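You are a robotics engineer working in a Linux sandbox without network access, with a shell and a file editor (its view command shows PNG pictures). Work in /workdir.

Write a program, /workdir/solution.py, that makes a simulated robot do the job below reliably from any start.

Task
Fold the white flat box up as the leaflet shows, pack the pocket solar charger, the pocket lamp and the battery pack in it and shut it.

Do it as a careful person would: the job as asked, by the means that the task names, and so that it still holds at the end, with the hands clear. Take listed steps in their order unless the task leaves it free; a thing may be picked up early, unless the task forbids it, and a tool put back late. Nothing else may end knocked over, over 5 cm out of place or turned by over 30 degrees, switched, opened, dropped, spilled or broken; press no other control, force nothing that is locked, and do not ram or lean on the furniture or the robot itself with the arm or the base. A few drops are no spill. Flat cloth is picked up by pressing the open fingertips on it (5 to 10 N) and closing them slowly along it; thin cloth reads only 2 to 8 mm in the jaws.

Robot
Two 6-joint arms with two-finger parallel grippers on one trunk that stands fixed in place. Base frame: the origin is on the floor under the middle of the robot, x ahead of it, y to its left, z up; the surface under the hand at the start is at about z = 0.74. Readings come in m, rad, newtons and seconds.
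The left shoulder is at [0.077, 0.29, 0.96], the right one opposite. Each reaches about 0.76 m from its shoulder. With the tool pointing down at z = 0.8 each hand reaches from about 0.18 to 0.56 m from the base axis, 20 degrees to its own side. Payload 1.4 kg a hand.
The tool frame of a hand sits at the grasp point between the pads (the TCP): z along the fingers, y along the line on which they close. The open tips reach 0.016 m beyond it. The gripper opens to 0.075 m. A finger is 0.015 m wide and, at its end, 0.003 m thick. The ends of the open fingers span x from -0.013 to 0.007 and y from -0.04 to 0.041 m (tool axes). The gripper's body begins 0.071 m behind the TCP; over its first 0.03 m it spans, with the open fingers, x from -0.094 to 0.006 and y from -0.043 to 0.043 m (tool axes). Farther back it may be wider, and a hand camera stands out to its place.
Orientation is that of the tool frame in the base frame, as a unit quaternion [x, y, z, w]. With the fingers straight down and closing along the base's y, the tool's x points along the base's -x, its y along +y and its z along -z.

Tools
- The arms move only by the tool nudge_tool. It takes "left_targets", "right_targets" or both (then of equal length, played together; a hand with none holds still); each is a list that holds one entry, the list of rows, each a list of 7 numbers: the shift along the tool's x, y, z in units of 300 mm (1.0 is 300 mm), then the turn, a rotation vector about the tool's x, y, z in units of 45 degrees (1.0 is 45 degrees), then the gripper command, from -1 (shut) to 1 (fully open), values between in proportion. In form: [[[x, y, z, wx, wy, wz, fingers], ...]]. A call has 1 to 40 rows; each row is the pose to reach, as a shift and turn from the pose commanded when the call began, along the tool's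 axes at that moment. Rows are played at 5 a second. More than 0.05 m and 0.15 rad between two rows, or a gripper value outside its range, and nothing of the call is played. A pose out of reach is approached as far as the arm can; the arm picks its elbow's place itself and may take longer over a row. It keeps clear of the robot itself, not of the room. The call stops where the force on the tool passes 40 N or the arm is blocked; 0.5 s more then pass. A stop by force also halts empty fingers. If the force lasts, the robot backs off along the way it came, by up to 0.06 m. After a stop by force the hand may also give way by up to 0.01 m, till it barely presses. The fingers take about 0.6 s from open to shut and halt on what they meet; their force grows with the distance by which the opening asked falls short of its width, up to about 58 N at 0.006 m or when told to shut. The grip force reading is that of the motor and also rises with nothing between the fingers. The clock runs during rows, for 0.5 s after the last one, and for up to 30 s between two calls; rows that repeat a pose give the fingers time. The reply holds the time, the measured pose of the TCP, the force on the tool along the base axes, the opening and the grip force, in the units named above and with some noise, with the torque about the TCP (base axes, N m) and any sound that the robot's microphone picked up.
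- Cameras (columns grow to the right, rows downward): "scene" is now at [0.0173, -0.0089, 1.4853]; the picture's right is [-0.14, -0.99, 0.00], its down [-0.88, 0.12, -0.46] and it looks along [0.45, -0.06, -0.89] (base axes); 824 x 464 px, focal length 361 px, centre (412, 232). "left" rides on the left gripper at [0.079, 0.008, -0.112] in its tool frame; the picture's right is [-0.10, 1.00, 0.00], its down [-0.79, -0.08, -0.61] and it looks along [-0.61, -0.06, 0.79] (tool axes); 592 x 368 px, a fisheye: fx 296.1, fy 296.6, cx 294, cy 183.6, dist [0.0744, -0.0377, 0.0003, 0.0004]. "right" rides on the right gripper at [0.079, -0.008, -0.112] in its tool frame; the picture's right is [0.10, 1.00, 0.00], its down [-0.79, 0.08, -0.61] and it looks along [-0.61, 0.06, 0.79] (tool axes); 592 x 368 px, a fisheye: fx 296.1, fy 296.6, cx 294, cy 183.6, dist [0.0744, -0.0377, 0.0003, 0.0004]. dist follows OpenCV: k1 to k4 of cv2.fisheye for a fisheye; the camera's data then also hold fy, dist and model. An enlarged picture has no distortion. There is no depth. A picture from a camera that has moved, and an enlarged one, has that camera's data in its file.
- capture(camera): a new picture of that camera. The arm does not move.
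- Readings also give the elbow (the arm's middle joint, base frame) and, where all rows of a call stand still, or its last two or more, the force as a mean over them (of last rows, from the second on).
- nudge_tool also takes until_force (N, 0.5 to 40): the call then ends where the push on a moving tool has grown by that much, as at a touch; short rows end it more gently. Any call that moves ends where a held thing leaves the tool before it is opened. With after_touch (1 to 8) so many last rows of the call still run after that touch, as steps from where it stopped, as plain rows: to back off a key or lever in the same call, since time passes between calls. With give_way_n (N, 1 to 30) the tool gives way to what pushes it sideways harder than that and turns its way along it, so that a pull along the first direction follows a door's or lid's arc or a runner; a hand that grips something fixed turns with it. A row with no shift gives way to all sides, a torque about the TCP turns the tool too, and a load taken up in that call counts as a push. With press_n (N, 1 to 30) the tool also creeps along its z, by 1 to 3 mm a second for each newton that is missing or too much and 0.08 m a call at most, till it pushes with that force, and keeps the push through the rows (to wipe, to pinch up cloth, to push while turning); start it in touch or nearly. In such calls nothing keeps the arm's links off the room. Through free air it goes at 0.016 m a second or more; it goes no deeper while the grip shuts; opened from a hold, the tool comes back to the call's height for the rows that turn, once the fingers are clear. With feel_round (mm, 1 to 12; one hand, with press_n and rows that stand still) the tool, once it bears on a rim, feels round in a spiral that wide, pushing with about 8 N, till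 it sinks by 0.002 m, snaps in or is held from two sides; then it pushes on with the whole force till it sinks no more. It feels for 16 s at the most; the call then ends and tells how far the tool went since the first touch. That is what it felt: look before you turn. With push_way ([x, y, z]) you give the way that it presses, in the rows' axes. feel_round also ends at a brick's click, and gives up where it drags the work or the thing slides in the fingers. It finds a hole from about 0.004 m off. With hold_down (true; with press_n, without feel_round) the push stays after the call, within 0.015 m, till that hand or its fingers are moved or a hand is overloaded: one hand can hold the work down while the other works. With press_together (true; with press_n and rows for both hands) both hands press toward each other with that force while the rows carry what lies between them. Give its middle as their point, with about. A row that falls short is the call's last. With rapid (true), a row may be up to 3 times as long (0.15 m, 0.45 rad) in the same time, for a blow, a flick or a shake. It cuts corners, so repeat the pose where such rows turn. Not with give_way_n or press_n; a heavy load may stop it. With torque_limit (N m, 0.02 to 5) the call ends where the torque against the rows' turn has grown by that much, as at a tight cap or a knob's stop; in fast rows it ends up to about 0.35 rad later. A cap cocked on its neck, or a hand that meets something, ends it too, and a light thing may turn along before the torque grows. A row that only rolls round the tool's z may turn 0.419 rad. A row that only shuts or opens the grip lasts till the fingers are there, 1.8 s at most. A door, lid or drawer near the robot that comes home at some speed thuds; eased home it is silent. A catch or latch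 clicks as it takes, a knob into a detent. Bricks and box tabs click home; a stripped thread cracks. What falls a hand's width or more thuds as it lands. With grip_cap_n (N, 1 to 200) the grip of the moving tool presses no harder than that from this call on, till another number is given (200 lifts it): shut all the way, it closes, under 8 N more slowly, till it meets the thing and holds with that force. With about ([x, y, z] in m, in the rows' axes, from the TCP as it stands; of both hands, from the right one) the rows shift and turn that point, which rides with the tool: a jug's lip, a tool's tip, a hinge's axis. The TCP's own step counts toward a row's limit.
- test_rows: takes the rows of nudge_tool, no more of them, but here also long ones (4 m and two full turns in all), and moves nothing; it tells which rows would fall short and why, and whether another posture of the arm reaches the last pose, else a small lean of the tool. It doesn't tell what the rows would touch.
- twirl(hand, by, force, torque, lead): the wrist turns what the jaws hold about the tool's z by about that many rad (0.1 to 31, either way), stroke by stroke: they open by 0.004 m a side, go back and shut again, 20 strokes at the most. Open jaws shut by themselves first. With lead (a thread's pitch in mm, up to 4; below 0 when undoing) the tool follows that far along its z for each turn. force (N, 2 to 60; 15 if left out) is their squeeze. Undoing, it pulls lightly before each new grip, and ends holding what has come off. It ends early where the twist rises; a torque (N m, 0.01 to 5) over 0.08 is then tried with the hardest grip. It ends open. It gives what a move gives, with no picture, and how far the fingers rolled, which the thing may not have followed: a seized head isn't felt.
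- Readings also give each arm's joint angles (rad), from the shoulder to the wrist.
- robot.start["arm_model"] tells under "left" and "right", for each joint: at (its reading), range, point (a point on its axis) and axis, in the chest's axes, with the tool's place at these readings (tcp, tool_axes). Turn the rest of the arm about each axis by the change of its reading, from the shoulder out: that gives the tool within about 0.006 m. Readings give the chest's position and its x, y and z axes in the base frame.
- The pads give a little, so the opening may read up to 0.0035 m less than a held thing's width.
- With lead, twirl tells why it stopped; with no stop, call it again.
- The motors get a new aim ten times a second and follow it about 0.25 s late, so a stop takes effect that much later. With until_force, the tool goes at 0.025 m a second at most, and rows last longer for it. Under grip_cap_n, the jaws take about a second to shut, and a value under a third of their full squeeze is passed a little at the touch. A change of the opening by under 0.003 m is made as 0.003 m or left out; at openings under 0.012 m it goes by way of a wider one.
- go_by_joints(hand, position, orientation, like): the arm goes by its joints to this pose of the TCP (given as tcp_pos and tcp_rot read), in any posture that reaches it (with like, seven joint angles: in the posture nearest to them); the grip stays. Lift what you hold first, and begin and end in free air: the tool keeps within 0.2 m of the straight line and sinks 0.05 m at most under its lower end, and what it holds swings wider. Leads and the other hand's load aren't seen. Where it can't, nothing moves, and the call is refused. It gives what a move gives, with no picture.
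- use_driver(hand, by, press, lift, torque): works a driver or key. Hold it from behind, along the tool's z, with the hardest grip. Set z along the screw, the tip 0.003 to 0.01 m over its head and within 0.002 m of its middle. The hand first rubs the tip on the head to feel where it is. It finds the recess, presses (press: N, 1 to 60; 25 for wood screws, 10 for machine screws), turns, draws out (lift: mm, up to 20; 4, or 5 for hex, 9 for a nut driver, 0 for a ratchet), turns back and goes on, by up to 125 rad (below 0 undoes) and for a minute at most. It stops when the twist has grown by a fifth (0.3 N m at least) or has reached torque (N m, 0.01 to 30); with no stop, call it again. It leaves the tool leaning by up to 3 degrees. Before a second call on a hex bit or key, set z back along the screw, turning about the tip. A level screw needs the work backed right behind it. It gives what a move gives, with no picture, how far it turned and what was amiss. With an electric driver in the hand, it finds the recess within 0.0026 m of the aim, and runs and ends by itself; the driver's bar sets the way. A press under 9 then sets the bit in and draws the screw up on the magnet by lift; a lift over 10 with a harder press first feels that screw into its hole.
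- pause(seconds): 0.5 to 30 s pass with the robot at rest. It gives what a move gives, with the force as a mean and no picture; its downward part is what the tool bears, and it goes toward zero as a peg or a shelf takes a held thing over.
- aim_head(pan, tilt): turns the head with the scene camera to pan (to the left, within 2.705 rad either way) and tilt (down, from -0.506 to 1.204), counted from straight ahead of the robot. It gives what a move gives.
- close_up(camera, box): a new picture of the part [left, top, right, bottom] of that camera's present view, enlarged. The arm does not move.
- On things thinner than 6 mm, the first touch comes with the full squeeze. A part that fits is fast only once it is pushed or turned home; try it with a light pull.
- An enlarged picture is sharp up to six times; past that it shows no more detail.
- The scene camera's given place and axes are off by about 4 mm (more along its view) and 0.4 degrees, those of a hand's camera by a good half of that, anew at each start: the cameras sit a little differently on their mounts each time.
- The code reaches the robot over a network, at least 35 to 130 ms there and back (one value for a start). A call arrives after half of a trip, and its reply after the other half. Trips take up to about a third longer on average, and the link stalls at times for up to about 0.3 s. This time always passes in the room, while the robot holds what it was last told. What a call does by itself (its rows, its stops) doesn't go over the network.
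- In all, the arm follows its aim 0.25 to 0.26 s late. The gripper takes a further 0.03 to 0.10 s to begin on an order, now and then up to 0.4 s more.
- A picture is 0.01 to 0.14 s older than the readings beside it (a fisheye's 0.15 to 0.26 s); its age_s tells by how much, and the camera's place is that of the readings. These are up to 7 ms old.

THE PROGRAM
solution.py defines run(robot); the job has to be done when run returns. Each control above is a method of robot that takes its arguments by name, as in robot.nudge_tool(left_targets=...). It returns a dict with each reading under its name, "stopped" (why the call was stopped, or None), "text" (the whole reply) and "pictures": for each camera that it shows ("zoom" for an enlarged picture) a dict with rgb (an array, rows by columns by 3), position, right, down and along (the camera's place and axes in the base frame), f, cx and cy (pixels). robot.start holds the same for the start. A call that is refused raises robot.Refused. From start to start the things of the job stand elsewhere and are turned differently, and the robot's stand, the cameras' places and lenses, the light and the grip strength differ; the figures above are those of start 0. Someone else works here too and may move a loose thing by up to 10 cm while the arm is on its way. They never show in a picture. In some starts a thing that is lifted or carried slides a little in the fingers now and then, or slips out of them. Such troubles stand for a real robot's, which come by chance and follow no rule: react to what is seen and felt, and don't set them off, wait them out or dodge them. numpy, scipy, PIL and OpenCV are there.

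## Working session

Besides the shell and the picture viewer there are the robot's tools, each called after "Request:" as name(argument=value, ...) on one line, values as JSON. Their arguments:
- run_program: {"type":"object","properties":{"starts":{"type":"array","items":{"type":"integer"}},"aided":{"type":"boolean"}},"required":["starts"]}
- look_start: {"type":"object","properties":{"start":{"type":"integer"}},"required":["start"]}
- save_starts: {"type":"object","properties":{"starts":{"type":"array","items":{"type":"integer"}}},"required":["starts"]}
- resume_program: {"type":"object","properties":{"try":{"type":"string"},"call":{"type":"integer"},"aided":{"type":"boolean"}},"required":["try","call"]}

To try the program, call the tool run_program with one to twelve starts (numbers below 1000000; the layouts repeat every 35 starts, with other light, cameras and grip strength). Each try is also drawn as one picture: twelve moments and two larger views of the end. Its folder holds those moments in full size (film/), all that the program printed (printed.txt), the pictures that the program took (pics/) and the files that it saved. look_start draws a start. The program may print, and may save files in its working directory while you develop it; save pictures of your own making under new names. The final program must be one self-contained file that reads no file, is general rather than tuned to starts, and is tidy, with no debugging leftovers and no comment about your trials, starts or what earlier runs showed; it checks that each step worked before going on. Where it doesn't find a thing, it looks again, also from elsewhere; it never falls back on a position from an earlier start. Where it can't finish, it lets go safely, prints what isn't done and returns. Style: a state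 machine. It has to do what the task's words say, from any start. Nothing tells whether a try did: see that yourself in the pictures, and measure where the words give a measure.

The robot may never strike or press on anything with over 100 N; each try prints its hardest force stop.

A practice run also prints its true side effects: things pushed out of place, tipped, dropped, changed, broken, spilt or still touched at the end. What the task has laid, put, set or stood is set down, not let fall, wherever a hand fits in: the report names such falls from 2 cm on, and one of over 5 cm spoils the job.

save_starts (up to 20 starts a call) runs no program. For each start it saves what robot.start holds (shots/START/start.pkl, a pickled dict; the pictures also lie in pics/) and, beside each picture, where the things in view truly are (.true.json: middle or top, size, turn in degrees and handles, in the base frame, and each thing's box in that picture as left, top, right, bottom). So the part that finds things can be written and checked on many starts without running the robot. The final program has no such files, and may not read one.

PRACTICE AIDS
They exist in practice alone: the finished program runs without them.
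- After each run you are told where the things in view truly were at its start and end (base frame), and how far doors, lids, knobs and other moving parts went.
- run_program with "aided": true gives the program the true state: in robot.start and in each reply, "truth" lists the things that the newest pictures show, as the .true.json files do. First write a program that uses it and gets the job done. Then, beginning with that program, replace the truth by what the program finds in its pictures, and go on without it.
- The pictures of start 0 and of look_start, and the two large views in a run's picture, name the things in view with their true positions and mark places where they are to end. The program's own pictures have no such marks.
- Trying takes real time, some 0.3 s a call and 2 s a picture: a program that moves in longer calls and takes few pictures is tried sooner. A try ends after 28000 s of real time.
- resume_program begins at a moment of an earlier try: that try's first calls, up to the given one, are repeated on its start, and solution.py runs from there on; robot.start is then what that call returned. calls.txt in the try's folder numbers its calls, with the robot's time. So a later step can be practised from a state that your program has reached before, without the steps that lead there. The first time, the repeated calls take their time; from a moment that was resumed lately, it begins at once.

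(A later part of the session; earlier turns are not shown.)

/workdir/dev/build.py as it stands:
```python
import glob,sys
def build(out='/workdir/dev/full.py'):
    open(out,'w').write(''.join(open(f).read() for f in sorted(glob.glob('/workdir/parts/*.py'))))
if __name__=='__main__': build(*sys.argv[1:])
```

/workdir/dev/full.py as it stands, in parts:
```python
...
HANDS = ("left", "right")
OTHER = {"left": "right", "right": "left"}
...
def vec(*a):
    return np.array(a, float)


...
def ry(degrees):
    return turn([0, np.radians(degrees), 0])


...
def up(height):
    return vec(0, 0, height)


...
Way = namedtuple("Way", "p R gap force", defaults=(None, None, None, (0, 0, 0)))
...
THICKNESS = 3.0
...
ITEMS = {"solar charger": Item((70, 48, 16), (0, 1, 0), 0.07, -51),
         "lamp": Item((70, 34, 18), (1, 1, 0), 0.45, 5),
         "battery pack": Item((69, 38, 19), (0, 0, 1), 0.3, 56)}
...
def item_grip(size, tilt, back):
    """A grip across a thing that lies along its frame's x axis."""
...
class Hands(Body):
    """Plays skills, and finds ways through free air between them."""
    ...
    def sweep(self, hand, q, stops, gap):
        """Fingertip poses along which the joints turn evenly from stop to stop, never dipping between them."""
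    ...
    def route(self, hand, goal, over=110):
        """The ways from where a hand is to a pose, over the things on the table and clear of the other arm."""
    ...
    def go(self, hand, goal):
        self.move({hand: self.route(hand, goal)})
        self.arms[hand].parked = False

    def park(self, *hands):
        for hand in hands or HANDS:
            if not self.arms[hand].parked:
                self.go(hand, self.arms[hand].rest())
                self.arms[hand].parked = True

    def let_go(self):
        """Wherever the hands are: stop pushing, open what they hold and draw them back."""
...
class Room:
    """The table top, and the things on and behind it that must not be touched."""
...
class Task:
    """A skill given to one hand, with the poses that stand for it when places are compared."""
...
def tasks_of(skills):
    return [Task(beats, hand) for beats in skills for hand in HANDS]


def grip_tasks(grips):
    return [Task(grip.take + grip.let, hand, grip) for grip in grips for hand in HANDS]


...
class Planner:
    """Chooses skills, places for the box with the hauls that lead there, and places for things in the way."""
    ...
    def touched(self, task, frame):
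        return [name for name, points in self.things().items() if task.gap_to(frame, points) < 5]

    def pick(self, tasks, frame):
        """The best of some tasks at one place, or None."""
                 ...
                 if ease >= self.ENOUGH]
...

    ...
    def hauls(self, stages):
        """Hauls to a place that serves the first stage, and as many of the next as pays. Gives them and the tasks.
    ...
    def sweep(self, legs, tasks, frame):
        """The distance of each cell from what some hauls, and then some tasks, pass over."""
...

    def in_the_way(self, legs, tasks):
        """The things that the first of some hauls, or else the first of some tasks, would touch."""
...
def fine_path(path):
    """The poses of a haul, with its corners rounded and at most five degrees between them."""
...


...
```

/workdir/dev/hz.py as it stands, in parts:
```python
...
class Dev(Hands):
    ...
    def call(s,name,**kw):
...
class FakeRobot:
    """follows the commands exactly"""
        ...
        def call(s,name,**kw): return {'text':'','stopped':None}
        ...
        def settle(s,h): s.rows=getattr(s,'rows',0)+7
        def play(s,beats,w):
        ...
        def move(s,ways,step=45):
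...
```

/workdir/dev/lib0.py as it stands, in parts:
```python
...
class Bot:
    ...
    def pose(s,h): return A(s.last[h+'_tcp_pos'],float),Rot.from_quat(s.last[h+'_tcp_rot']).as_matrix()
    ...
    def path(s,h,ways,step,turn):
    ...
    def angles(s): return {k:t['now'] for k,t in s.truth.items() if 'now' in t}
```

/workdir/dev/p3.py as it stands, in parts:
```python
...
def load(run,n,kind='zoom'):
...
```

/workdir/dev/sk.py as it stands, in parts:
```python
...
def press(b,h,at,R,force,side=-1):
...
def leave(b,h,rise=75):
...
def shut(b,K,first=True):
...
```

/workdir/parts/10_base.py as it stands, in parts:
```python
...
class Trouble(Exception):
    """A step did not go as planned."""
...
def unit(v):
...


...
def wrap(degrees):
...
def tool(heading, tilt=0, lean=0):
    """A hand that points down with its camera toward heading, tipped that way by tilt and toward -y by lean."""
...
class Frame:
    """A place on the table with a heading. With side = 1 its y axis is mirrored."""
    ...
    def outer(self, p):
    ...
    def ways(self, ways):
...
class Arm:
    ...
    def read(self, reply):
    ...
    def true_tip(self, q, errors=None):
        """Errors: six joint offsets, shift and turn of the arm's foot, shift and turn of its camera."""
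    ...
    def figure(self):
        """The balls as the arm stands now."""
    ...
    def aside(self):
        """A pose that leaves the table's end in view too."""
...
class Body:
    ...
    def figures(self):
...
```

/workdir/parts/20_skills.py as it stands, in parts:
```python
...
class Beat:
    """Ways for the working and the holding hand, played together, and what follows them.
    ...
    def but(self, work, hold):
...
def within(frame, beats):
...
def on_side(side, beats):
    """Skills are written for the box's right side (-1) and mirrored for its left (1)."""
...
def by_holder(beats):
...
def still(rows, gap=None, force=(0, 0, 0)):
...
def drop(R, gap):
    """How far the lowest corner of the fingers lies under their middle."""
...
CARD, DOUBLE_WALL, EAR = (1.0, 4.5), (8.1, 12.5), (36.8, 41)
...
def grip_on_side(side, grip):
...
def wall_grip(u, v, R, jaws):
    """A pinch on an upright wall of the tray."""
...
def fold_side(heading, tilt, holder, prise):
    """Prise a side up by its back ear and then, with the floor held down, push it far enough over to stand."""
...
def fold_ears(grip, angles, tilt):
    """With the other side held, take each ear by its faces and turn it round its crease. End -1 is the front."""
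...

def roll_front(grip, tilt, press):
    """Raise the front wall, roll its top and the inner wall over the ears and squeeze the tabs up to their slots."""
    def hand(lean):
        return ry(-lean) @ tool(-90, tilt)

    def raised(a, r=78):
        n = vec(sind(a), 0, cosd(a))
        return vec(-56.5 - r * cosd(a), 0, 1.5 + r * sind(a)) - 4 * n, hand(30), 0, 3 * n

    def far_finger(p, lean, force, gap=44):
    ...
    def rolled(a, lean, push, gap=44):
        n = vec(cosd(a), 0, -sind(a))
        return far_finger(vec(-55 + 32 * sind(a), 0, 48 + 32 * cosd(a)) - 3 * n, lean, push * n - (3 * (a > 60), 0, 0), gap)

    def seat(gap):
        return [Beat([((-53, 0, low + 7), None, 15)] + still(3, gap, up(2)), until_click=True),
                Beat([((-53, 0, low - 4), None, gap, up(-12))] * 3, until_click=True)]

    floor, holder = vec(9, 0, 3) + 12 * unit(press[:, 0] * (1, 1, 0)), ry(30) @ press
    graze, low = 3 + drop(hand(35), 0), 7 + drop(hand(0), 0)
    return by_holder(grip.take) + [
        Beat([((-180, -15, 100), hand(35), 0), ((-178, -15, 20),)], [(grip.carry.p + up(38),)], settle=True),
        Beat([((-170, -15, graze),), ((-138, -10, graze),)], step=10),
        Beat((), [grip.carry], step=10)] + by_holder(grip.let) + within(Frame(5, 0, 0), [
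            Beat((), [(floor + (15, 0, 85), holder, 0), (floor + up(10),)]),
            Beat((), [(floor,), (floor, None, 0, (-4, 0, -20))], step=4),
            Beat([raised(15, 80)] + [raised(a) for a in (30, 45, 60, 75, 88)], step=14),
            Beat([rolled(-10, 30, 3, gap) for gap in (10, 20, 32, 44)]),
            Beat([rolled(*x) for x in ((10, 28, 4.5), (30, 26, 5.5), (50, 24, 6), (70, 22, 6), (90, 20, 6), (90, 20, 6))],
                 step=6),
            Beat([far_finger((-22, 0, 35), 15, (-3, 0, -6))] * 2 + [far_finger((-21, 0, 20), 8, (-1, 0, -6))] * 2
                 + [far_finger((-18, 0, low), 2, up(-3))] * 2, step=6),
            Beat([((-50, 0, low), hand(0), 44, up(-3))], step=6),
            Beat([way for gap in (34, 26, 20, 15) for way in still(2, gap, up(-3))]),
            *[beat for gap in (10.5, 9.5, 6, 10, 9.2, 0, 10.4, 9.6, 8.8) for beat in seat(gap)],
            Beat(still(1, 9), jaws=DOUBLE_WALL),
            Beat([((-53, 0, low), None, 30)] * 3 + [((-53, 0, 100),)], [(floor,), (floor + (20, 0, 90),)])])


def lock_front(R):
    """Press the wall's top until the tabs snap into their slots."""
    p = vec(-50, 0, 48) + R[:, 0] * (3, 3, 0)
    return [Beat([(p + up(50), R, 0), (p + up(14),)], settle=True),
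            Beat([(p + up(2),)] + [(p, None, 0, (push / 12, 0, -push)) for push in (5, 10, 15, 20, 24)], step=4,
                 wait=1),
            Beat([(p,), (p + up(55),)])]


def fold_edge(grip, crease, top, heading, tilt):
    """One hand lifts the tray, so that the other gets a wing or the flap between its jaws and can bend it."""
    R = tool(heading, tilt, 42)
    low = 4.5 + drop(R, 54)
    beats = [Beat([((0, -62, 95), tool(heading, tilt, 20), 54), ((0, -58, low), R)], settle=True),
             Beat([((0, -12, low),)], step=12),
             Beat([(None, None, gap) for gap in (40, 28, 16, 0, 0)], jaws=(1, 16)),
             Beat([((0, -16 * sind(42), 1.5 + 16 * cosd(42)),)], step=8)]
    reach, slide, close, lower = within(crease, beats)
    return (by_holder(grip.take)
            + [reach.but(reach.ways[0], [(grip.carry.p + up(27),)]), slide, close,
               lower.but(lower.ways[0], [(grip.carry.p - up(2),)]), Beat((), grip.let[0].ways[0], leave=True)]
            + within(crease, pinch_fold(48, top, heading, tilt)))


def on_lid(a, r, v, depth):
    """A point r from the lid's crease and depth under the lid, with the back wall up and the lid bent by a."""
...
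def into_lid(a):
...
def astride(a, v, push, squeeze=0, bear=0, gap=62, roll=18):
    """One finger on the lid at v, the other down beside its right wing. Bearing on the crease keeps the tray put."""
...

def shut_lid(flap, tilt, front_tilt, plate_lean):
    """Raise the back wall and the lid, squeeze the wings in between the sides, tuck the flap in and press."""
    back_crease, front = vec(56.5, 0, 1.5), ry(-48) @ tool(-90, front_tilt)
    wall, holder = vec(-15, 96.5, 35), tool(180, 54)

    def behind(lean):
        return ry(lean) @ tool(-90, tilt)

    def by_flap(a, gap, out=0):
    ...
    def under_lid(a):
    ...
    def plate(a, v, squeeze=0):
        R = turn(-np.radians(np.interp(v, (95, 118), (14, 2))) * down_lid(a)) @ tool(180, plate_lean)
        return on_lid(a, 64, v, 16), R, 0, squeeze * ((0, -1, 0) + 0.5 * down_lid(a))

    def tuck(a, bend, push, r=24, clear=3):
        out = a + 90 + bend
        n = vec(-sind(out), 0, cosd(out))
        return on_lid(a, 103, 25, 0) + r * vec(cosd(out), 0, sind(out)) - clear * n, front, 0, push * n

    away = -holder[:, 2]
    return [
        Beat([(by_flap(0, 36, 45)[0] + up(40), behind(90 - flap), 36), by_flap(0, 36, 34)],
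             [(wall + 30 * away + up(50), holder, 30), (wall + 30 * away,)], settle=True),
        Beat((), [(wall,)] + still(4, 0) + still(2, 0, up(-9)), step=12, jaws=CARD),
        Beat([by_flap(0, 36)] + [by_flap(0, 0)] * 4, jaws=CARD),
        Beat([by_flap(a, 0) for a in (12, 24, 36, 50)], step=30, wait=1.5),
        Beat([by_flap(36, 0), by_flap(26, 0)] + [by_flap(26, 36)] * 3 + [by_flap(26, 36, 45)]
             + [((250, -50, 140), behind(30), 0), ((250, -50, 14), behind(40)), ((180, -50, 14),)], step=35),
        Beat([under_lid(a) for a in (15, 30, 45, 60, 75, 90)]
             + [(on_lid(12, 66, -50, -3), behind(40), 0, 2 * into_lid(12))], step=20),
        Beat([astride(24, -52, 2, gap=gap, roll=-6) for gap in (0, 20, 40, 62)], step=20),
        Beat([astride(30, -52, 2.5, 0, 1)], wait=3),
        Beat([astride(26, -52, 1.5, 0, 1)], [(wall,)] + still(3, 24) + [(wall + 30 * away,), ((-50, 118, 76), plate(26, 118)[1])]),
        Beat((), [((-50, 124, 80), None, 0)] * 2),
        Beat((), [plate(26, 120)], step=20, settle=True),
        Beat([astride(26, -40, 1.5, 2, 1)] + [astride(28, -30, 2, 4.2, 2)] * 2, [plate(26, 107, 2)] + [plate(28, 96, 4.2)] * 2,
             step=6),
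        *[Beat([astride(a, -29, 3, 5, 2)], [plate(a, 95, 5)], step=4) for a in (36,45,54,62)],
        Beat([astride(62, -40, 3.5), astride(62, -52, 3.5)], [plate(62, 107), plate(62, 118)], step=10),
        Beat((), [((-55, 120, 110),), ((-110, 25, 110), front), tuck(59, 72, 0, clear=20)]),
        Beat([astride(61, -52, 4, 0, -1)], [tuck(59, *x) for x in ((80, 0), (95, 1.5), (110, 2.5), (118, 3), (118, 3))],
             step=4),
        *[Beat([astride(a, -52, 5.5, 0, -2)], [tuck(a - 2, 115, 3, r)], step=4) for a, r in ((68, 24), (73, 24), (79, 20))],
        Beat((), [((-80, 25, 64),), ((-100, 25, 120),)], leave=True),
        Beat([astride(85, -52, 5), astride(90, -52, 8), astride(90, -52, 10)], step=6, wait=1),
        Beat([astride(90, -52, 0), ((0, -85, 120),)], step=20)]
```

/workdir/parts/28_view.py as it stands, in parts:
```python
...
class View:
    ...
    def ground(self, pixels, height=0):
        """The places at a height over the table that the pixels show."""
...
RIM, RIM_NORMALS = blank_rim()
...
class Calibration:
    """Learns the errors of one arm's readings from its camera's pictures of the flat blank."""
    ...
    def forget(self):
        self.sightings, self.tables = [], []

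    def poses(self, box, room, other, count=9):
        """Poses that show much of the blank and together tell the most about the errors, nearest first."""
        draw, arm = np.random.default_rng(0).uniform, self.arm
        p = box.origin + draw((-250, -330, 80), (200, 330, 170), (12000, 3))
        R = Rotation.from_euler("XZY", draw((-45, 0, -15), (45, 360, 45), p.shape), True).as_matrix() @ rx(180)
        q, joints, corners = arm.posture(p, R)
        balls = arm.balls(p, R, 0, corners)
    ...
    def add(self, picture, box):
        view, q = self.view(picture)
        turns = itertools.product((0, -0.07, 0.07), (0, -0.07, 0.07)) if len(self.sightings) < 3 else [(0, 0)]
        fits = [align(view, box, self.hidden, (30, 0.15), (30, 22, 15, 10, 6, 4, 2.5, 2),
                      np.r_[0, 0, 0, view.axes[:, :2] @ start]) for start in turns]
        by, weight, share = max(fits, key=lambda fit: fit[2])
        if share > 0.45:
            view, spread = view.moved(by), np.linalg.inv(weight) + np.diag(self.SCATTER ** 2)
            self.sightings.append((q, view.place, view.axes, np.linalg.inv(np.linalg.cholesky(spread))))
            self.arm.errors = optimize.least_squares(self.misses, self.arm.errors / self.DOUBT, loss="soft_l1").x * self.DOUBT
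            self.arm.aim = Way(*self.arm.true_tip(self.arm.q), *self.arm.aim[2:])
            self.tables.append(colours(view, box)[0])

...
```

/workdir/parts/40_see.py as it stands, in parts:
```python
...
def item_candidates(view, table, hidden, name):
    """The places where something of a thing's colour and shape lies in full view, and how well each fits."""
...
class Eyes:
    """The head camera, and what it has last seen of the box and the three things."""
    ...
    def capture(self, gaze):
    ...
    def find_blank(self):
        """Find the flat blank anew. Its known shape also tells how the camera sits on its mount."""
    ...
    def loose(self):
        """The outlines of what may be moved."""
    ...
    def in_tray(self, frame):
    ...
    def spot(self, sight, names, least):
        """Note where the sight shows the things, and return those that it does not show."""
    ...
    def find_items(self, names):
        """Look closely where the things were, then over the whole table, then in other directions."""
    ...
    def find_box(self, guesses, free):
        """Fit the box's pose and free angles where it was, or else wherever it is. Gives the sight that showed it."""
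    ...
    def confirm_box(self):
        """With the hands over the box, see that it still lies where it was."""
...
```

```bash
cd /workdir; python3 - <<'E'
s=open('parts/20_skills.py').read()
a=s.index("    floor, holder = vec(9, 0, 3) + 12"); b=s.index("def fold_edge")
s=s[:a]+'''    floor, holder = vec(9, 0, 3) + 12 * unit(press[:, 0] * (1, 1, 0)), ry(30) @ press
    graze, low = 3 + drop(hand(35), 0), 7 + drop(hand(0), 0)
    begin = [Beat([((-180, -15, 100), hand(35), 0), ((-178, -15, 20),)], settle=True)]
    roll = [Beat([raised(15, 80)] + [raised(a) for a in (30, 45, 60, 75, 88)], step=14),
            Beat([rolled(-10, 30, 3, gap) for gap in (10, 20, 32, 44)]),
            Beat([rolled(*x) for x in ((10, 28, 4.5), (30, 26, 5.5), (50, 24, 6), (70, 22, 6), (90, 20, 6), (90, 20, 6))],
                 step=6)]
    if state == "flat":
        begin = by_holder(grip.take) + [begin[0].but(begin[0].ways[0], [Way(grip.carry.p + up(38))]),
                                        Beat([((-170, -15, graze),), ((-138, -10, graze),)], step=10),
                                        Beat((), [grip.carry], step=10)] + by_holder(grip.let)
    elif state == "sprung":
        begin = [Beat([far_finger((-62, 0, z), 20, up(0)) for z in (120, 76)], settle=True)]
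        roll = [Beat([far_finger((-60, 0, 54), 20, up(-3)), far_finger((-42, 0, 52), 20, (2, 0, -4.5))]
                     + [rolled(90, 20, 6)] * 2, step=6)]
    return begin + within(Frame(5 * (state == "flat"), 0, 0), [
        Beat((), [(floor + (15, 0, 85), holder, 0), (floor + up(10),)], settle=state != "flat"),
        Beat((), [(floor,), (floor, None, 0, (-4, 0, -20))], step=4),
        *roll,
        Beat([far_finger((-22, 0, 35), 15, (-3, 0, -6))] * 2 + [far_finger((-21, 0, 20), 8, (-1, 0, -6))] * 2
             + [far_finger((-18, 0, low), 2, up(-3))] * 2, step=6),
        Beat([((-50, 0, low), hand(0), 44, up(-3))], step=6),
        Beat([way for gap in (34, 26, 20, 15) for way in still(2, gap, up(-3))]),
        *[beat for gap in (10.5, 9.5, 6, 10, 9.2, 0, 10.4, 9.6, 8.8) for beat in seat(gap)],
        Beat([((-53, 0, low), None, 30)] * 3 + [((-53, 0, 100),)], [(floor,), (floor + (20, 0, 90),)])])


'''+s[b:]
s=s.replace("def roll_front(grip, tilt, press):","def roll_front(state, grip, tilt, press):")
s=s.replace("def shut_lid(flap, tilt, front_tilt, plate_lean):","def shut_lid(state, flap, tilt, front_tilt, plate_lean):")
a=s.index("    away = -holder[:, 2]\n")
s=s[:a]+'''    away = -holder[:, 2]
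    over_wall = [(wall + 30 * away + up(50), holder, 30), (wall + 30 * away,)]
    hold_wall = Beat((), [(wall,)] + still(4, 0) + still(2, 0, up(-9)), step=12, jaws=CARD)
    behind_lid = (on_lid(12, 66, -50, -3), behind(40), 0, 2 * into_lid(12))
    if state == "open":
        beats = [
            Beat([(by_flap(0, 36, 45)[0] + up(40), behind(90 - flap), 36), by_flap(0, 36, 34)], over_wall, settle=True),
            hold_wall,
            Beat([by_flap(0, 36)] + [by_flap(0, 0)] * 4, jaws=CARD),
            Beat([by_flap(a, 0) for a in (12, 24, 36, 50)], step=30, wait=1.5),
            Beat([by_flap(36, 0), by_flap(26, 0)] + [by_flap(26, 36)] * 3 + [by_flap(26, 36, 45)]
                 + [((250, -50, 140), behind(30), 0), ((250, -50, 14), behind(40)), ((180, -50, 14),)], step=35),
            Beat([under_lid(a) for a in (15, 30, 45, 60, 75, 90)] + [behind_lid], step=20)]
    elif state == "half raised":
        beats = [Beat([((250, -50, 140), behind(30), 0), ((250, -50, 14), behind(40))], over_wall, settle=True), hold_wall,
                 Beat([((180, -50, 14),)] + [under_lid(a) for a in (15, 30, 45, 60, 75, 90)] + [behind_lid], step=20)]
    else:
        beats = [Beat([((120, -50, 200), behind(40), 0), ((120, -50, 105),)], over_wall, settle=True), hold_wall,
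                 Beat([behind_lid], step=20)]
    beats += [
        Beat([astride(24, -52, 2, gap=gap, roll=-6) for gap in (0, 20, 40, 62)], step=20),
        Beat([astride(30, -52, 2.5, 0, 1)], wait=3),
        Beat([astride(26, -52, 1.5, 0, 1)],
             [(wall,)] + still(3, 24) + [(wall + 30 * away,), ((-50, 118, 76), plate(26, 118)[1])]),
        Beat((), [((-50, 124, 80), None, 0)] * 2),
        Beat((), [plate(26, 120)], step=20, settle=True),
        Beat([astride(26, -40, 1.5, 2, 1)] + [astride(28, -30, 2, 4.2, 2)] * 2,
             [plate(26, 107, 2)] + [plate(28, 96, 4.2)] * 2, step=6),
        *[Beat([astride(a, -29, 3, 5, 2)], [plate(a, 95, 5)], step=4) for a in (36, 45, 54, 62)],
        Beat([astride(62, -40, 3.5), astride(62, -52, 3.5)], [plate(62, 107), plate(62, 118)], step=10),
        Beat((), [((-55, 120, 110),), ((-110, 25, 110), front), tuck(59, 72, 0, clear=20)])]
    if state == "wings in":
        p, R, gap, _ = astride(48, -52, 0)
        beats = [Beat([(p + up(60), R, gap), (p + up(12),)], [((-110, 25, 130), front, 0)], settle=True),
                 Beat([astride(55, -52, 2), astride(62, -52, 3.5)], step=8), Beat((), [tuck(59, 65, 0, clear=20)])]
    return beats + [
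        Beat([astride(61, -52, 4, 0, -1)], [tuck(59, *x) for x in ((80, 0), (95, 1.5), (110, 2.5), (118, 3), (118, 3))],
             step=4),
        *[Beat([astride(a, -52, 5.5, 0, -2)], [tuck(a - 2, 115, 3, r)], step=4) for a, r in ((68, 24), (73, 24), (79, 20))],
        Beat((), [((-80, 25, 64),), ((-100, 25, 120),)], leave=True),
        Beat([astride(85, -52, 5), astride(90, -52, 8), astride(90, -52, 10)], step=6, wait=1),
        Beat([astride(90, -52, 0), ((0, -85, 120),)], step=20)]
'''
open('parts/20_skills.py','w').write(s)

s=open('parts/40_see.py').read()
s+='''
    def confirm_item(self, name, calibration):
        """With a hand over a thing, see through that hand's camera just where it lies."""
        hand, frame = calibration.arm.name, self.items[name]
        view, _ = calibration.view(self.hands.call("capture", camera=hand)["pictures"][hand])
        near = [(fit, seen) for seen, fit in item_candidates(view, np.median(calibration.tables, 0), calibration.hidden, name)
                if fit > 0.6 and np.linalg.norm(seen.origin - frame.origin) < 16]
        if not near:
            raise Trouble("the %s has moved" % name)
        fit, seen = max(near, key=lambda found: found[0])
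        spin = wrap(2 * (seen.pose[2] - frame.pose[2])) / 2
        if abs(spin) > 15 and fit > 0.85:
            raise Trouble("the %s has been turned" % name)
        return Frame(*seen.pose[:2], frame.pose[2] + spin) if fit > 0.85 else frame
'''
open('parts/40_see.py','w').write(s)
s=open('parts/28_view.py').read()
s=s.replace('''        self.sightings, self.tables = [], []

    def poses''','''        self.sightings, self.tables = [], []
        self.adopt(np.zeros(18))

    def adopt(self, errors):
        self.arm.errors = errors
        self.arm.aim = Way(*self.arm.true_tip(self.arm.q), *self.arm.aim[2:])

    def poses''').replace('''            self.arm.errors = optimize.least_squares(self.misses, self.arm.errors / self.DOUBT, loss="soft_l1").x * self.DOUBT
            self.arm.aim = Way(*self.arm.true_tip(self.arm.q), *self.arm.aim[2:])
''','''            self.adopt(optimize.least_squares(self.misses, self.arm.errors / self.DOUBT, loss="soft_l1").x * self.DOUBT)
''')
open('parts/28_view.py','w').write(s)
E
cat > parts/50_job.py <<'E'


# ---------------------------------------------------------------------------------------------------- the steps

class Fold:
    """A step of the leaflet: the angles that it should leave, the least that will do, and what else it may leave."""

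    item = None

    def __init__(self, name, result, least, skills, state=lambda angles: None, mishaps=()):
        self.name, self.result, self.least, self.state, self.mishaps = name, result, least, state, mishaps
        self.variants = functools.lru_cache(None)(lambda state: tasks_of(skills(state)))
        self.tries = 0

    def done(self, eyes):
        return all(eyes.angles[panel] >= angle for panel, angle in self.least.items())

    def tasks(self, planner):
        return self.variants(self.state(planner.eyes.angles))

    def outcomes(self, angles):
        return [{**angles, **change} for change in (self.result, {}, *self.mishaps)]


class Pack:
    """The step of laying one thing in the tray."""

    def __init__(self, item):
        self.name, self.item, self.tries = "pack the " + item, item, 0
        self.slot = Frame(4, ITEMS[item].slot, 0)
        grips = [item_grip(ITEMS[item].size, tilt, back) for tilt in (0, 15, 30) for back in (0, 1)]
        self.takes = grip_tasks(grips)
        self.lays = [Task(within(self.slot, grip.take), hand, grip) for grip in grips for hand in HANDS]

    def done(self, eyes):
        return eyes.in_tray(eyes.items[self.item])

    def take_for(self, lay, takes):
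        """The easiest grip with the same hand at the same slant."""
        alike = [(ease, take) for ease, take in takes
                 if take.worker == lay.worker and np.isclose(take.grip.carry.R[2, 0], lay.grip.carry.R[2, 0])]
        return max(alike, key=lambda rated: rated[0])[1] if alike else None

    def tasks(self, planner):
        takes = planner.takes(self.item, self.takes)
        return [lay for lay in self.lays if self.take_for(lay, takes)] or self.lays


def side_step(side):
    wall = SIDES[side] + " side"

    def skills(flat):
        return [on_side(side, fold_side(heading, tilt, holder, flat))
                for heading, holder in ((0, 0), (0, -90), (180, 90), (180, 180)) for tilt in (8, 22, 36)]

    return Fold("fold up the " + wall, {wall: 82}, {wall: 71}, skills, lambda angles: angles[wall] < 14, [{wall: 25}])


def ears_step(side):
    ears = {-1: SIDES[side] + " front ear", 1: SIDES[side] + " back ear"}

    def skills(starts):
        return [on_side(side, fold_ears(grip_on_side(1, wall_grip(u, -97, tool(heading, 28), CARD)), dict(starts), tilt))
                for u, heading in ((25, 0), (-25, 180)) for tilt in (10, 18, 26)]

    def starts(angles):
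        return tuple((end, round(angles[ear], -1)) for end, ear in ears.items() if angles[ear] < 74)

    return Fold("turn in the %s ears" % SIDES[side], dict.fromkeys(ears.values(), 88), dict.fromkeys(ears.values(), 74),
                skills, starts, [{ears[-1]: 88}])


def front_step():
    def skills(state):
        return [on_side(side, roll_front(state, wall_grip(20, -97, tool(0, 28), CARD), tilt, tool(*press)))
                for side in SIDES for tilt in (-5, 8, 20) for press in ((-90, 5), (90, 5), (-90, 14))]

    def state(angles):
        rolled = angles["front wall"] + angles["wall top"] + angles["inner wall"]
        return "flat" if angles["front wall"] < 18 else "raised" if rolled < 120 else "sprung"

    def front(*angles):
        return dict(zip(("front wall", "wall top", "inner wall"), angles))

    locked = {**front(89, 85, 94), **{name + part: 89 for name in SIDES.values() for part in (" side", " front ear")}}
    return Fold("roll the front wall over and lock it", locked, front(80, 45, 45), skills, state,
                [front(51, 51, 62), front(45, 0, 0), front(48, 35, 10)])


def wing_step(side):
    def skills(_):
        return [on_side(side, fold_edge(wall_grip(-53, -60, tool(*holder), DOUBLE_WALL), Frame(165, -92, 0), 102, *worker))
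                for holder in itertools.product((90, -90), (5, 28)) for worker in itertools.product((0, 180), (5, 20, 35))]

    wing = SIDES[side] + " wing"
    return Fold("bend up the " + wing, {wing: 55}, {wing: 40}, skills)


def flap_step():
    def skills(_):
        return [fold_edge(wall_grip(-53, v, tool(*holder), DOUBLE_WALL), Frame(204.6, 0, 90), 140, *worker)
                for v in (-60, 60) for holder in itertools.product((90, -90), (5, 28))
                for worker in itertools.product((0, 180), (5, 20, 35))]

    return Fold("bend up the flap", {"flap": 78}, {"flap": 62}, skills)


def lid_step():
    def skills(state):
        return [on_side(side, shut_lid(*state, *slants))
                for side in SIDES for slants in itertools.product((20, 28, 35), (-8, 0), (42, 48))]

    def state(angles):
        if angles["back wall"] < 14:
            return "open", 2 * round(angles["flap"] / 2) if angles["flap"] > 60 else 78
        return "half raised" if angles["back wall"] < 55 else "raised" if angles["lid"] < 52 else "wings in", 78

    def lid(back, top, wings, flap):
        return {"back wall": back, "lid": top, "left wing": wings, "right wing": wings, "flap": flap}

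    return Fold("shut the lid", lid(90, 90, 87, 90), {"back wall": 80, "lid": 81}, skills, state,
                [lid(83, 66, 87, 70), lid(73, 31, 50, 76), lid(60, 10, 55, 76), lid(25, 0, 55, 78)])


def make_stages():
    """The leaflet's order. The steps within a stage may come in any order."""
    return [[side_step(side) for side in SIDES], [ears_step(side) for side in SIDES], [front_step()],
            [wing_step(side) for side in SIDES] + [flap_step()], [Pack(item) for item in ITEMS], [lid_step()]]


# ---------------------------------------------------------------------------------------------------- the job

class Job:
    """The state machine. Each state does one thing and returns the next state."""

    MOST_TRIES, MOST_TROUBLES, MOST_MOVES = 4, 12, 45
    CARRY = 84

    def __init__(self, robot):
        self.hands = Hands(robot)
        self.eyes, self.planner, self.stages = Eyes(self.hands), None, make_stages()
        self.calibrations = {h: Calibration(arm, robot.start["pictures"][h]) for h, arm in self.hands.arms.items()}
        self.first_look = robot.start["pictures"]["scene"], self.hands.figures()
        self.uncalibrated = list(HANDS)
        self.step = self.task = self.path = self.item = self.target = None
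        self.expected, self.troubles, self.moves = None, 0, 0

    def run(self):
        state = self.survey
        while state:
            try:
                state = state()
            except Trouble as trouble:
                print("While in '%s': %s." % (state.__name__, trouble))
                self.troubles += 1
                if self.task:
                    self.task.failures += 1
                state = None if state == self.give_up else self.recover
        undone = [step.name for stage in self.stages for step in stage if not (self.planner and step.done(self.eyes))]
        print("Not done: %s." % "; ".join(undone) if undone else "The box is folded, packed and shut.")

    def survey(self):
        hands, eyes = self.hands, self.eyes
        hands.park("left")
        hands.go("right", hands.arms["right"].aside())
        eyes.find_blank()
        eyes.find_items(list(ITEMS))
        sights = [eyes.sight(eyes.capture(eyes.GAZES[0])), eyes.sight(*self.first_look)]
        hands.park()
        hands.room = eyes.room = Room([eyes.sight(eyes.capture(eyes.GAZES[0])), *sights], eyes.loose())
        self.planner = Planner(hands.arms, eyes)
        return self.calibrate

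    def calibrate(self):
        """One hand looks at the flat blank from many sides, to learn where its readings are wrong."""
        hands, hand, box = self.hands, self.uncalibrated[0], self.eyes.box
        calibration = self.calibrations[hand]
        calibration.forget()
        for way in calibration.poses(box, hands.room, hands.arms[OTHER[hand]].figure()):
            hands.go(hand, way)
            hands.move({hand: [Way(), Way()]})
            calibration.add(hands.call("capture", camera=hand)["pictures"][hand], box)
        following = self.inspect()
        if abs(self.eyes.box.outer(RIM) - box.outer(RIM)).max() > 8:
            raise Trouble("the box has moved")
        if len(calibration.sightings) < 5:
            raise Trouble("the %s hand saw too little of the box" % hand)
        self.uncalibrated.pop(0)
        return following if self.uncalibrated else self.choose

    def inspect(self):
        """Draw the hands back, and see how the box is folded and where everything lies."""
        eyes, self.task = self.eyes, None
        self.hands.park()
        guesses, free = self.expected or ([eyes.angles], [])
        sight = eyes.find_box(guesses, free)
        self.expected = None
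        if eyes.angles["back wall"] < 14:
            missing = eyes.spot(sight, ITEMS, 0.8)
            if missing:
                eyes.find_items(missing)
        return self.calibrate if self.uncalibrated else self.choose

    def choose(self):
        """Take the next step where the box lies. Else haul the box first, and before either move things out of the way."""
        eyes, planner = self.eyes, self.planner
        while len(self.stages) > 2 and all(step.done(eyes) for step in self.stages[0]):
            self.stages.pop(0)
        stages = [steps for steps in ([step for step in stage if not step.done(eyes)] for stage in self.stages) if steps]
        self.moves += 1
        if not stages:
            return None
        if self.moves > self.MOST_MOVES or any(step.tries >= self.MOST_TRIES for step in stages[0]):
            return self.give_up
        for step in stages[0]:
            if step.item and not planner.takes(step.item, step.takes):
                return self.plan_shift(step.item, [], [])
        options = [(step, task) for step in stages[0] for task in [planner.pick(step.tasks(planner), eyes.box)] if task]
        if options:
            self.step, task = min(options, key=lambda option: len(planner.touched(option[1], eyes.box)))
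            legs, tasks = [], [task] + [task for _, task in options]
        else:
            legs, tasks = planner.hauls([[step.tasks(planner) for step in stage] for stage in stages])
        for name in planner.in_the_way(legs, tasks):
            return self.plan_shift(name, legs, tasks)
        if legs:
            self.task, self.path = legs[0]
            return self.haul
        self.task = tasks[0]
        self.step.tries += 1
        return self.pack if self.step.item else self.fold

    def plan_shift(self, name, legs, tasks):
        self.item = name
        self.task, self.target = self.planner.shift(name, self.planner.sweep(legs, tasks, self.eyes.box))
        return self.shift

    def fold(self):
        self.hands.clicks = 0
        self.expected = self.step.outcomes(self.eyes.angles), list(self.step.least)
        self.hands.play(within(self.eyes.box, self.task.beats), self.task.worker, self.eyes.confirm_box)
        return self.inspect

    def haul(self):
        hands, eyes, hand, grip = self.hands, self.eyes, self.task.worker, self.task.grip
        hands.play(within(eyes.box, grip.take), hand, eyes.confirm_box)
        hands.move({hand: [Frame(*pose).ways([grip.carry])[0] for pose in fine_path(self.path)]})
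        eyes.box = Frame(*self.path[-1])
        hands.play(within(eyes.box, grip.let), hand)
        return self.inspect

    def shift(self):
        self.carry(self.item, self.task, self.task.grip, self.target)
        return self.inspect

    def pack(self):
        step, box = self.step, self.eyes.box
        take = step.take_for(self.task, self.planner.takes(step.item, step.takes))
        self.carry(step.item, take, self.task.grip, Frame(*box.outer(step.slot.origin)[:2], box.pose[2]), up(THICKNESS))
        return self.inspect

    def carry(self, name, take, grip, target, ground=up(0)):
        """Take a thing and set it down at the target, with the grip as it is to be there."""
        hands, hand, (hover, seize) = self.hands, take.worker, take.grip.take
        hands.play(within(self.eyes.items[name], [hover]), hand)
        origin = self.eyes.confirm_item(name, self.calibrations[hand])
        hands.play(within(origin, [Beat(hover.ways[0][-1:]), seize]), hand)
        start, end = origin.ways([take.grip.carry])[0], target.ways([grip.carry])[0]
        if seize.jaws:
            try:
                hands.move({hand: [start._replace(p=start.p * (1, 1, 0) + up(self.CARRY))]})
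                hands.move({hand: hands.route(hand, end._replace(p=end.p * (1, 1, 0) + up(self.CARRY)), self.CARRY)})
                hands.settle([hand])
                if hands.arms[hand].width < seize.jaws[0]:
                    raise Trouble("the %s has slipped from the fingers" % name)
                if ground.any():
                    self.eyes.confirm_box()
            except Trouble:
                if hands.arms[hand].width >= seize.jaws[0]:
                    hands.move({hand: hands.route(hand, start._replace(p=start.p * (1, 1, 0) + up(self.CARRY)), self.CARRY)})
                    hands.play(within(origin, take.grip.let), hand)
                raise
        else:
            hands.move({hand: [start, end]}, 12)
        self.eyes.items[name] = target
        hands.play(within(target, grip.let), hand)

    def recover(self):
        if self.troubles > self.MOST_TROUBLES:
            return self.give_up
        self.hands.let_go()
        return self.inspect if self.planner else self.survey

    def give_up(self):
        self.hands.let_go()
        self.hands.park()


def run(robot):
    Job(robot).run()
E
python3 dev/build.py; cat > dev/sv.py <<'E'
"""survey only"""
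from hz import *
class Rec:
    def __init__(s,robot): s.r=robot; s.log=[]; s.start=robot.start; s.Refused=robot.Refused
    def __getattr__(s,name):
        def f(**kw):
            r=getattr(s.r,name)(**kw); s.log.append((name,kw,r)); return r
        return f
def run(robot):
    r=Rec(robot); j=Job(r)
    try:
        j.survey(); j.inspect(); T={t['name']:t for x in [(0,0,r.start)]+r.log for t in x[2].get('truth') or []}
        from p1 import tf,TN
        print(j.eyes.box.pose-tf(T['white flat box']),*[(j.eyes.items[n].pose-tf(T[TN[n]])+(0,0,90))%(1e9,1e9,180)*(0,0,1)-(0,0,90)+(j.eyes.items[n].pose-tf(T[TN[n]]))*(1,1,0) for n in ITEMS],sum('pictures' in x[2] and len(x[2]['pictures']) for x in r.log))
    except Trouble as e: print('TROUBLE',e)
    finally:
        pickle.dump((r.start,r.log),open('log.pkl','wb')); robot.aim_head(pan=2.5,tilt=0)
E
cat > solution.py <<'E'
import sys; sys.path.insert(0,'/workdir/dev')
from sv import run
E
cd dev; python3 - <<'E'
from hz import *
import time
st=pickle.load(open('/workdir/shots/28/start.pkl','rb')); t=time.time(); j=Job(FakeRobot(st)); print(time.time()-t)
class P: eyes=j.eyes
for s in j.stages:
    for x in s:
        t=time.time()
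        if not x.item: print(x.name,len(x.tasks(P)),time.time()-t)
E
```

```text
0.05699777603149414
fold up the right side 24 0.050394535064697266
fold up the left side 24 0.0475921630859375
turn in the right ears 12 0.07271003723144531
turn in the left ears 12 0.07511591911315918
roll the front wall over and lock it 36 0.2704038619995117
bend up the right wing 48 0.08882999420166016
bend up the left wing 48 0.08145618438720703
bend up the flap 96 0.1952357292175293
shut the lid 48 0.27083301544189453
```

Request:
run_program(starts=[105,106], aided=true)

```text
start 105: the program ran to its end; ended at 17 s after 13 calls; force stops 0; side effects: none; picture: runs/112_start105/film.png
truly, at the start (base frame, m): white flat box middle [0.402, -0.119, 0.741], turned -92.0 degrees; pocket solar charger middle [0.283, 0.058, 0.748], turned -95.0 degrees; white flat box inside top [0.403, -0.12, 0.743], turned -92.0 degrees; pocket lamp middle [0.39, 0.094, 0.749], turned -91.0 degrees; battery pack middle [0.571, 0.057, 0.749], turned -32.0 degrees; white flat box front wall middle [0.322, -0.116, 0.741], turned to -0.0 degrees (shut 90.0, open 0.0); white flat box wall top middle [0.297, -0.115, 0.741], turned to -0.0 degrees (shut 90.0, open 0.0); white flat box inner wall middle [0.271, -0.114, 0.741], turned to -0.0 degrees (shut 90.0, open 0.0); white flat box left front ear middle [0.325, 0.003, 0.741], turned to -0.0 degrees (shut 90.0, open 0.0); white flat box right front ear middle [0.315, -0.235, 0.741], turned to -0.0 degrees (shut 90.0, open 0.0); white flat box left side middle [0.407, 0.0, 0.741], turned to 0.0 degrees (shut 90.0, open 0.0); white flat box right side middle [0.397, -0.239, 0.741], turned to 0.0 degrees (shut 90.0,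 open 0.0); white flat box back wall middle [0.481, -0.123, 0.741], turned to -0.0 degrees (shut 90.0, open 0.0); white flat box left back ear middle [0.485, -0.004, 0.741], turned to 0.0 degrees (shut 90.0, open 0.0); white flat box right back ear middle [0.475, -0.242, 0.741], turned to 0.0 degrees (shut 90.0, open 0.0); white flat box lid middle [0.555, -0.126, 0.741], turned to -0.0 degrees (shut 90.0, open 0.0)
truly, at the end (base frame, m): white flat box middle [0.402, -0.119, 0.741], turned -92.0 degrees; pocket solar charger middle [0.283, 0.058, 0.748], turned -95.0 degrees; white flat box inside top [0.403, -0.12, 0.743], turned -92.0 degrees; pocket lamp middle [0.39, 0.094, 0.749], turned -91.0 degrees; battery pack middle [0.571, 0.057, 0.749], turned -32.0 degrees; white flat box right front ear middle [0.315, -0.235, 0.741], turned to -0.0 degrees (shut 90.0, open 0.0); white flat box right side middle [0.397, -0.239, 0.741], turned to 0.0 degrees (shut 90.0, open 0.0); white flat box right back ear middle [0.475, -0.242, 0.741], turned to 0.0 degrees (shut 90.0, open 0.0); box leaflet middle [0.624, -0.565, 0.873], turned -95.0 degrees; white flat box inner wall middle [0.271, -0.114, 0.741], turned to -0.0 degrees (shut 90.0, open 0.0); white flat box wall top middle [0.297, -0.115, 0.741], turned to -0.0 degrees (shut 90.0, open 0.0); white flat box front wall middle [0.322, -0.116, 0.741], turned to -0.0 degrees (shut 90.0, open 0.0); red plug middle [0.277, -0.832, 0.746], turned 0.0 degrees; white flat box right lid wing middle [0.553, -0.234, 0.741], turned to 0.0 degrees (shut 90.0, open 0.0)
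truly, parts that move: white flat box front wall turns from 90 (shut) to 0 (open) degrees: -0 at the start, -0 to -0 on the way, -0 at the end; white flat box wall top turns from 90 (shut) to 0 (open) degrees: -0 at the start, -0 to -0 on the way, -0 at the end; white flat box inner wall turns from 90 (shut) to 0 (open) degrees: -0 at the start, -0 to -0 on the way, -0 at the end; white flat box left front ear turns from 90 (shut) to 0 (open) degrees: -0 at the start, -0 to -0 on the way, -0 at the end; white flat box right front ear turns from 90 (shut) to 0 (open) degrees: -0 at the start, -0 to -0 on the way, -0 at the end; white flat box left side turns from 90 (shut) to 0 (open) degrees: 0 at the start, 0 to 0 on the way, 0 at the end; white flat box right side turns from 90 (shut) to 0 (open) degrees: 0 at the start, 0 to 0 on the way, 0 at the end; white flat box back wall turns from 90 (shut) to 0 (open) degrees: -0 at the start, -0 to -0 on the way, -0 at the end
[-5.   1.  -0.7] [-4.   2.1 -0.7] [-3.6  1.6 -0.2] [-4.   0.2  0. ] 8

start 106: the program ran to its end; ended at 18 s after 13 calls; force stops 0; side effects: none; picture: runs/112_start106/film.png
truly, at the start (base frame, m): white flat box middle [0.478, -0.026, 0.741], turned -96.0 degrees; pocket solar charger middle [0.323, 0.115, 0.748], turned -90.0 degrees; white flat box inside top [0.48, -0.026, 0.743], turned -96.0 degrees; pocket lamp middle [0.53, 0.168, 0.749], turned -122.0 degrees; battery pack middle [0.634, 0.125, 0.749], turned -158.0 degrees; white flat box right front ear middle [0.384, -0.135, 0.741], turned to -0.0 degrees (shut 90.0, open 0.0); white flat box inner wall middle [0.349, -0.011, 0.741], turned to -0.0 degrees (shut 90.0, open 0.0); white flat box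 wall top middle [0.374, -0.014, 0.741], turned to -0.0 degrees (shut 90.0, open 0.0); white flat box front wall middle [0.4, -0.017, 0.741], turned to -0.0 degrees (shut 90.0, open 0.0); white flat box right side middle [0.465, -0.144, 0.741], turned to 0.0 degrees (shut 90.0, open 0.0); white flat box left front ear middle [0.41, 0.102, 0.741], turned to -0.0 degrees (shut 90.0, open 0.0); white flat box right back ear middle [0.543, -0.153, 0.741], turned to 0.0 degrees (shut 90.0, open 0.0); white flat box back wall middle [0.557, -0.035, 0.741], turned to -0.0 degrees (shut 90.0, open 0.0); white flat box left side middle [0.492, 0.093, 0.741], turned to 0.0 degrees (shut 90.0, open 0.0); white flat box right lid wing middle [0.621, -0.151, 0.741], turned to 0.0 degrees (shut 90.0, open 0.0); white flat box left back ear middle [0.57, 0.084, 0.741], turned to 0.0 degrees (shut 90.0, open 0.0)
truly, at the end (base frame, m): white flat box middle [0.478, -0.026, 0.741], turned -96.0 degrees; pocket solar charger middle [0.323, 0.115, 0.748], turned -90.0 degrees; white flat box inside top [0.48, -0.026, 0.743], turned -96.0 degrees; pocket lamp middle [0.53, 0.168, 0.749], turned -122.0 degrees; battery pack middle [0.634, 0.125, 0.749], turned -158.0 degrees; red plug middle [0.327, -0.732, 0.746], turned 0.0 degrees; yellow plug middle [0.387, -0.727, 0.746], turned 0.0 degrees; box leaflet middle [0.6, -0.429, 0.873], turned -83.0 degrees; white plug middle [0.447, -0.747, 0.746], turned 0.0 degrees; green plug middle [0.357, -0.797, 0.746], turned 0.0 degrees; white flat box right front ear middle [0.384, -0.135, 0.741], turned to -0.0 degrees (shut 90.0, open 0.0); blue plug middle [0.417, -0.792, 0.746], turned 0.0 degrees; white flat box right side middle [0.465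, -0.144, 0.741], turned to 0.0 degrees (shut 90.0, open 0.0); white flat box left front ear middle [0.41, 0.102, 0.741], turned to -0.0 degrees (shut 90.0, open 0.0)
truly, parts that move: white flat box right front ear turns from 90 (shut) to 0 (open) degrees: -0 at the start, -0 to -0 on the way, -0 at the end; white flat box inner wall turns from 90 (shut) to 0 (open) degrees: -0 at the start, -0 to -0 on the way, -0 at the end; white flat box wall top turns from 90 (shut) to 0 (open) degrees: -0 at the start, -0 to -0 on the way, -0 at the end; white flat box front wall turns from 90 (shut) to 0 (open) degrees: -0 at the start, -0 to -0 on the way, -0 at the end; white flat box right side turns from 90 (shut) to 0 (open) degrees: 0 at the start, 0 to 0 on the way, 0 at the end; white flat box left front ear turns from 90 (shut) to 0 (open) degrees: -0 at the start, -0 to -0 on the way, -0 at the end; white flat box right back ear turns from 90 (shut) to 0 (open) degrees: 0 at the start, 0 to 0 on the way, 0 at the end; white flat box back wall turns from 90 (shut) to 0 (open) degrees: -0 at the start, -0 to -0 on the way, -0 at the end
[ 2.  -2.5 -0.7] [ 2.5 -2.  -0.4] [ 2.4 -3.5 -0.7] [ 0.6 -4.7 -0.3] 8
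```

```bash
cd /workdir/dev; sed -i "s#glob.glob('/workdir/runs/\*/log.pkl')#glob.glob('/workdir/runs/11[2-9]*/log.pkl')#" sim.py; export OMP_NUM_THREADS=1 OPENBLAS_NUM_THREADS=1; python3 sim.py 2>&1 | tail -30 | cut -c1-600
```

```text
0 FAIL 1051s cpu44 rs17 Hr(376,-138,-83) Sr:s(280,-480) Hr(436,-138,-173) ls15 Hr(436,-138,-143) re12 Hr(416,-178,137) le9 Hr(356,-198,77) li7 Sr:l(380,-440) f11 Hr(336,-98,27) rw12 !roomr-17 !roomr-13 lw20 Dl:b(580,100) Dl:b(580,100) Dl:b(580,100) Dl:b(580,100) Dl:b(580,100) Dl:b(580,100) Dl:b(580,100) Dl:b(580,100) Dl:b(580,100) Dl:b(580,100) Dl:b(580,100) Dl:b(580,100) Dl:b(580,100) Dl:b(580,100) Dl:b(580,100) Dl:b(580,100) Dl:b(580,100) Dl:b(580,100) Dl:b(580,100) Dl:b(580,100) Dl:b(580,100) Dl:b(580,100) Dl:b(580,100) Dl:b(580,100) Dl:b(580,100) Dl:b(580,100) Dl:b(580,100) Dl:b(580,100) D
1 FAIL 0s cpu4 Sr:s(280,-420) TROUBLE in shift: the right hand finds no free way
```

View /workdir/pics/plan1.png

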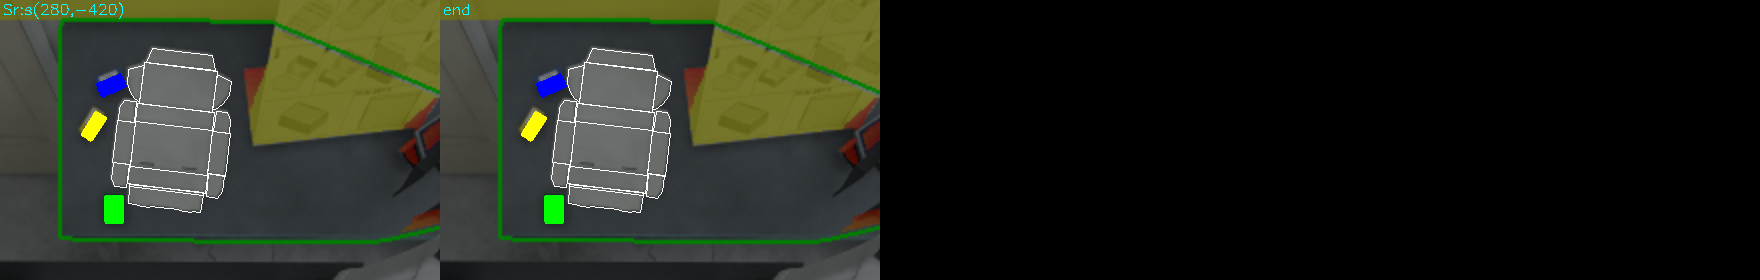

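```bash
cd /workdir; python3 -c "
import cv2; im=cv2.imread('pics/plan0.png'); cv2.imwrite('pics/a.png',im[:280*4])"
```

```text
(no output)
```

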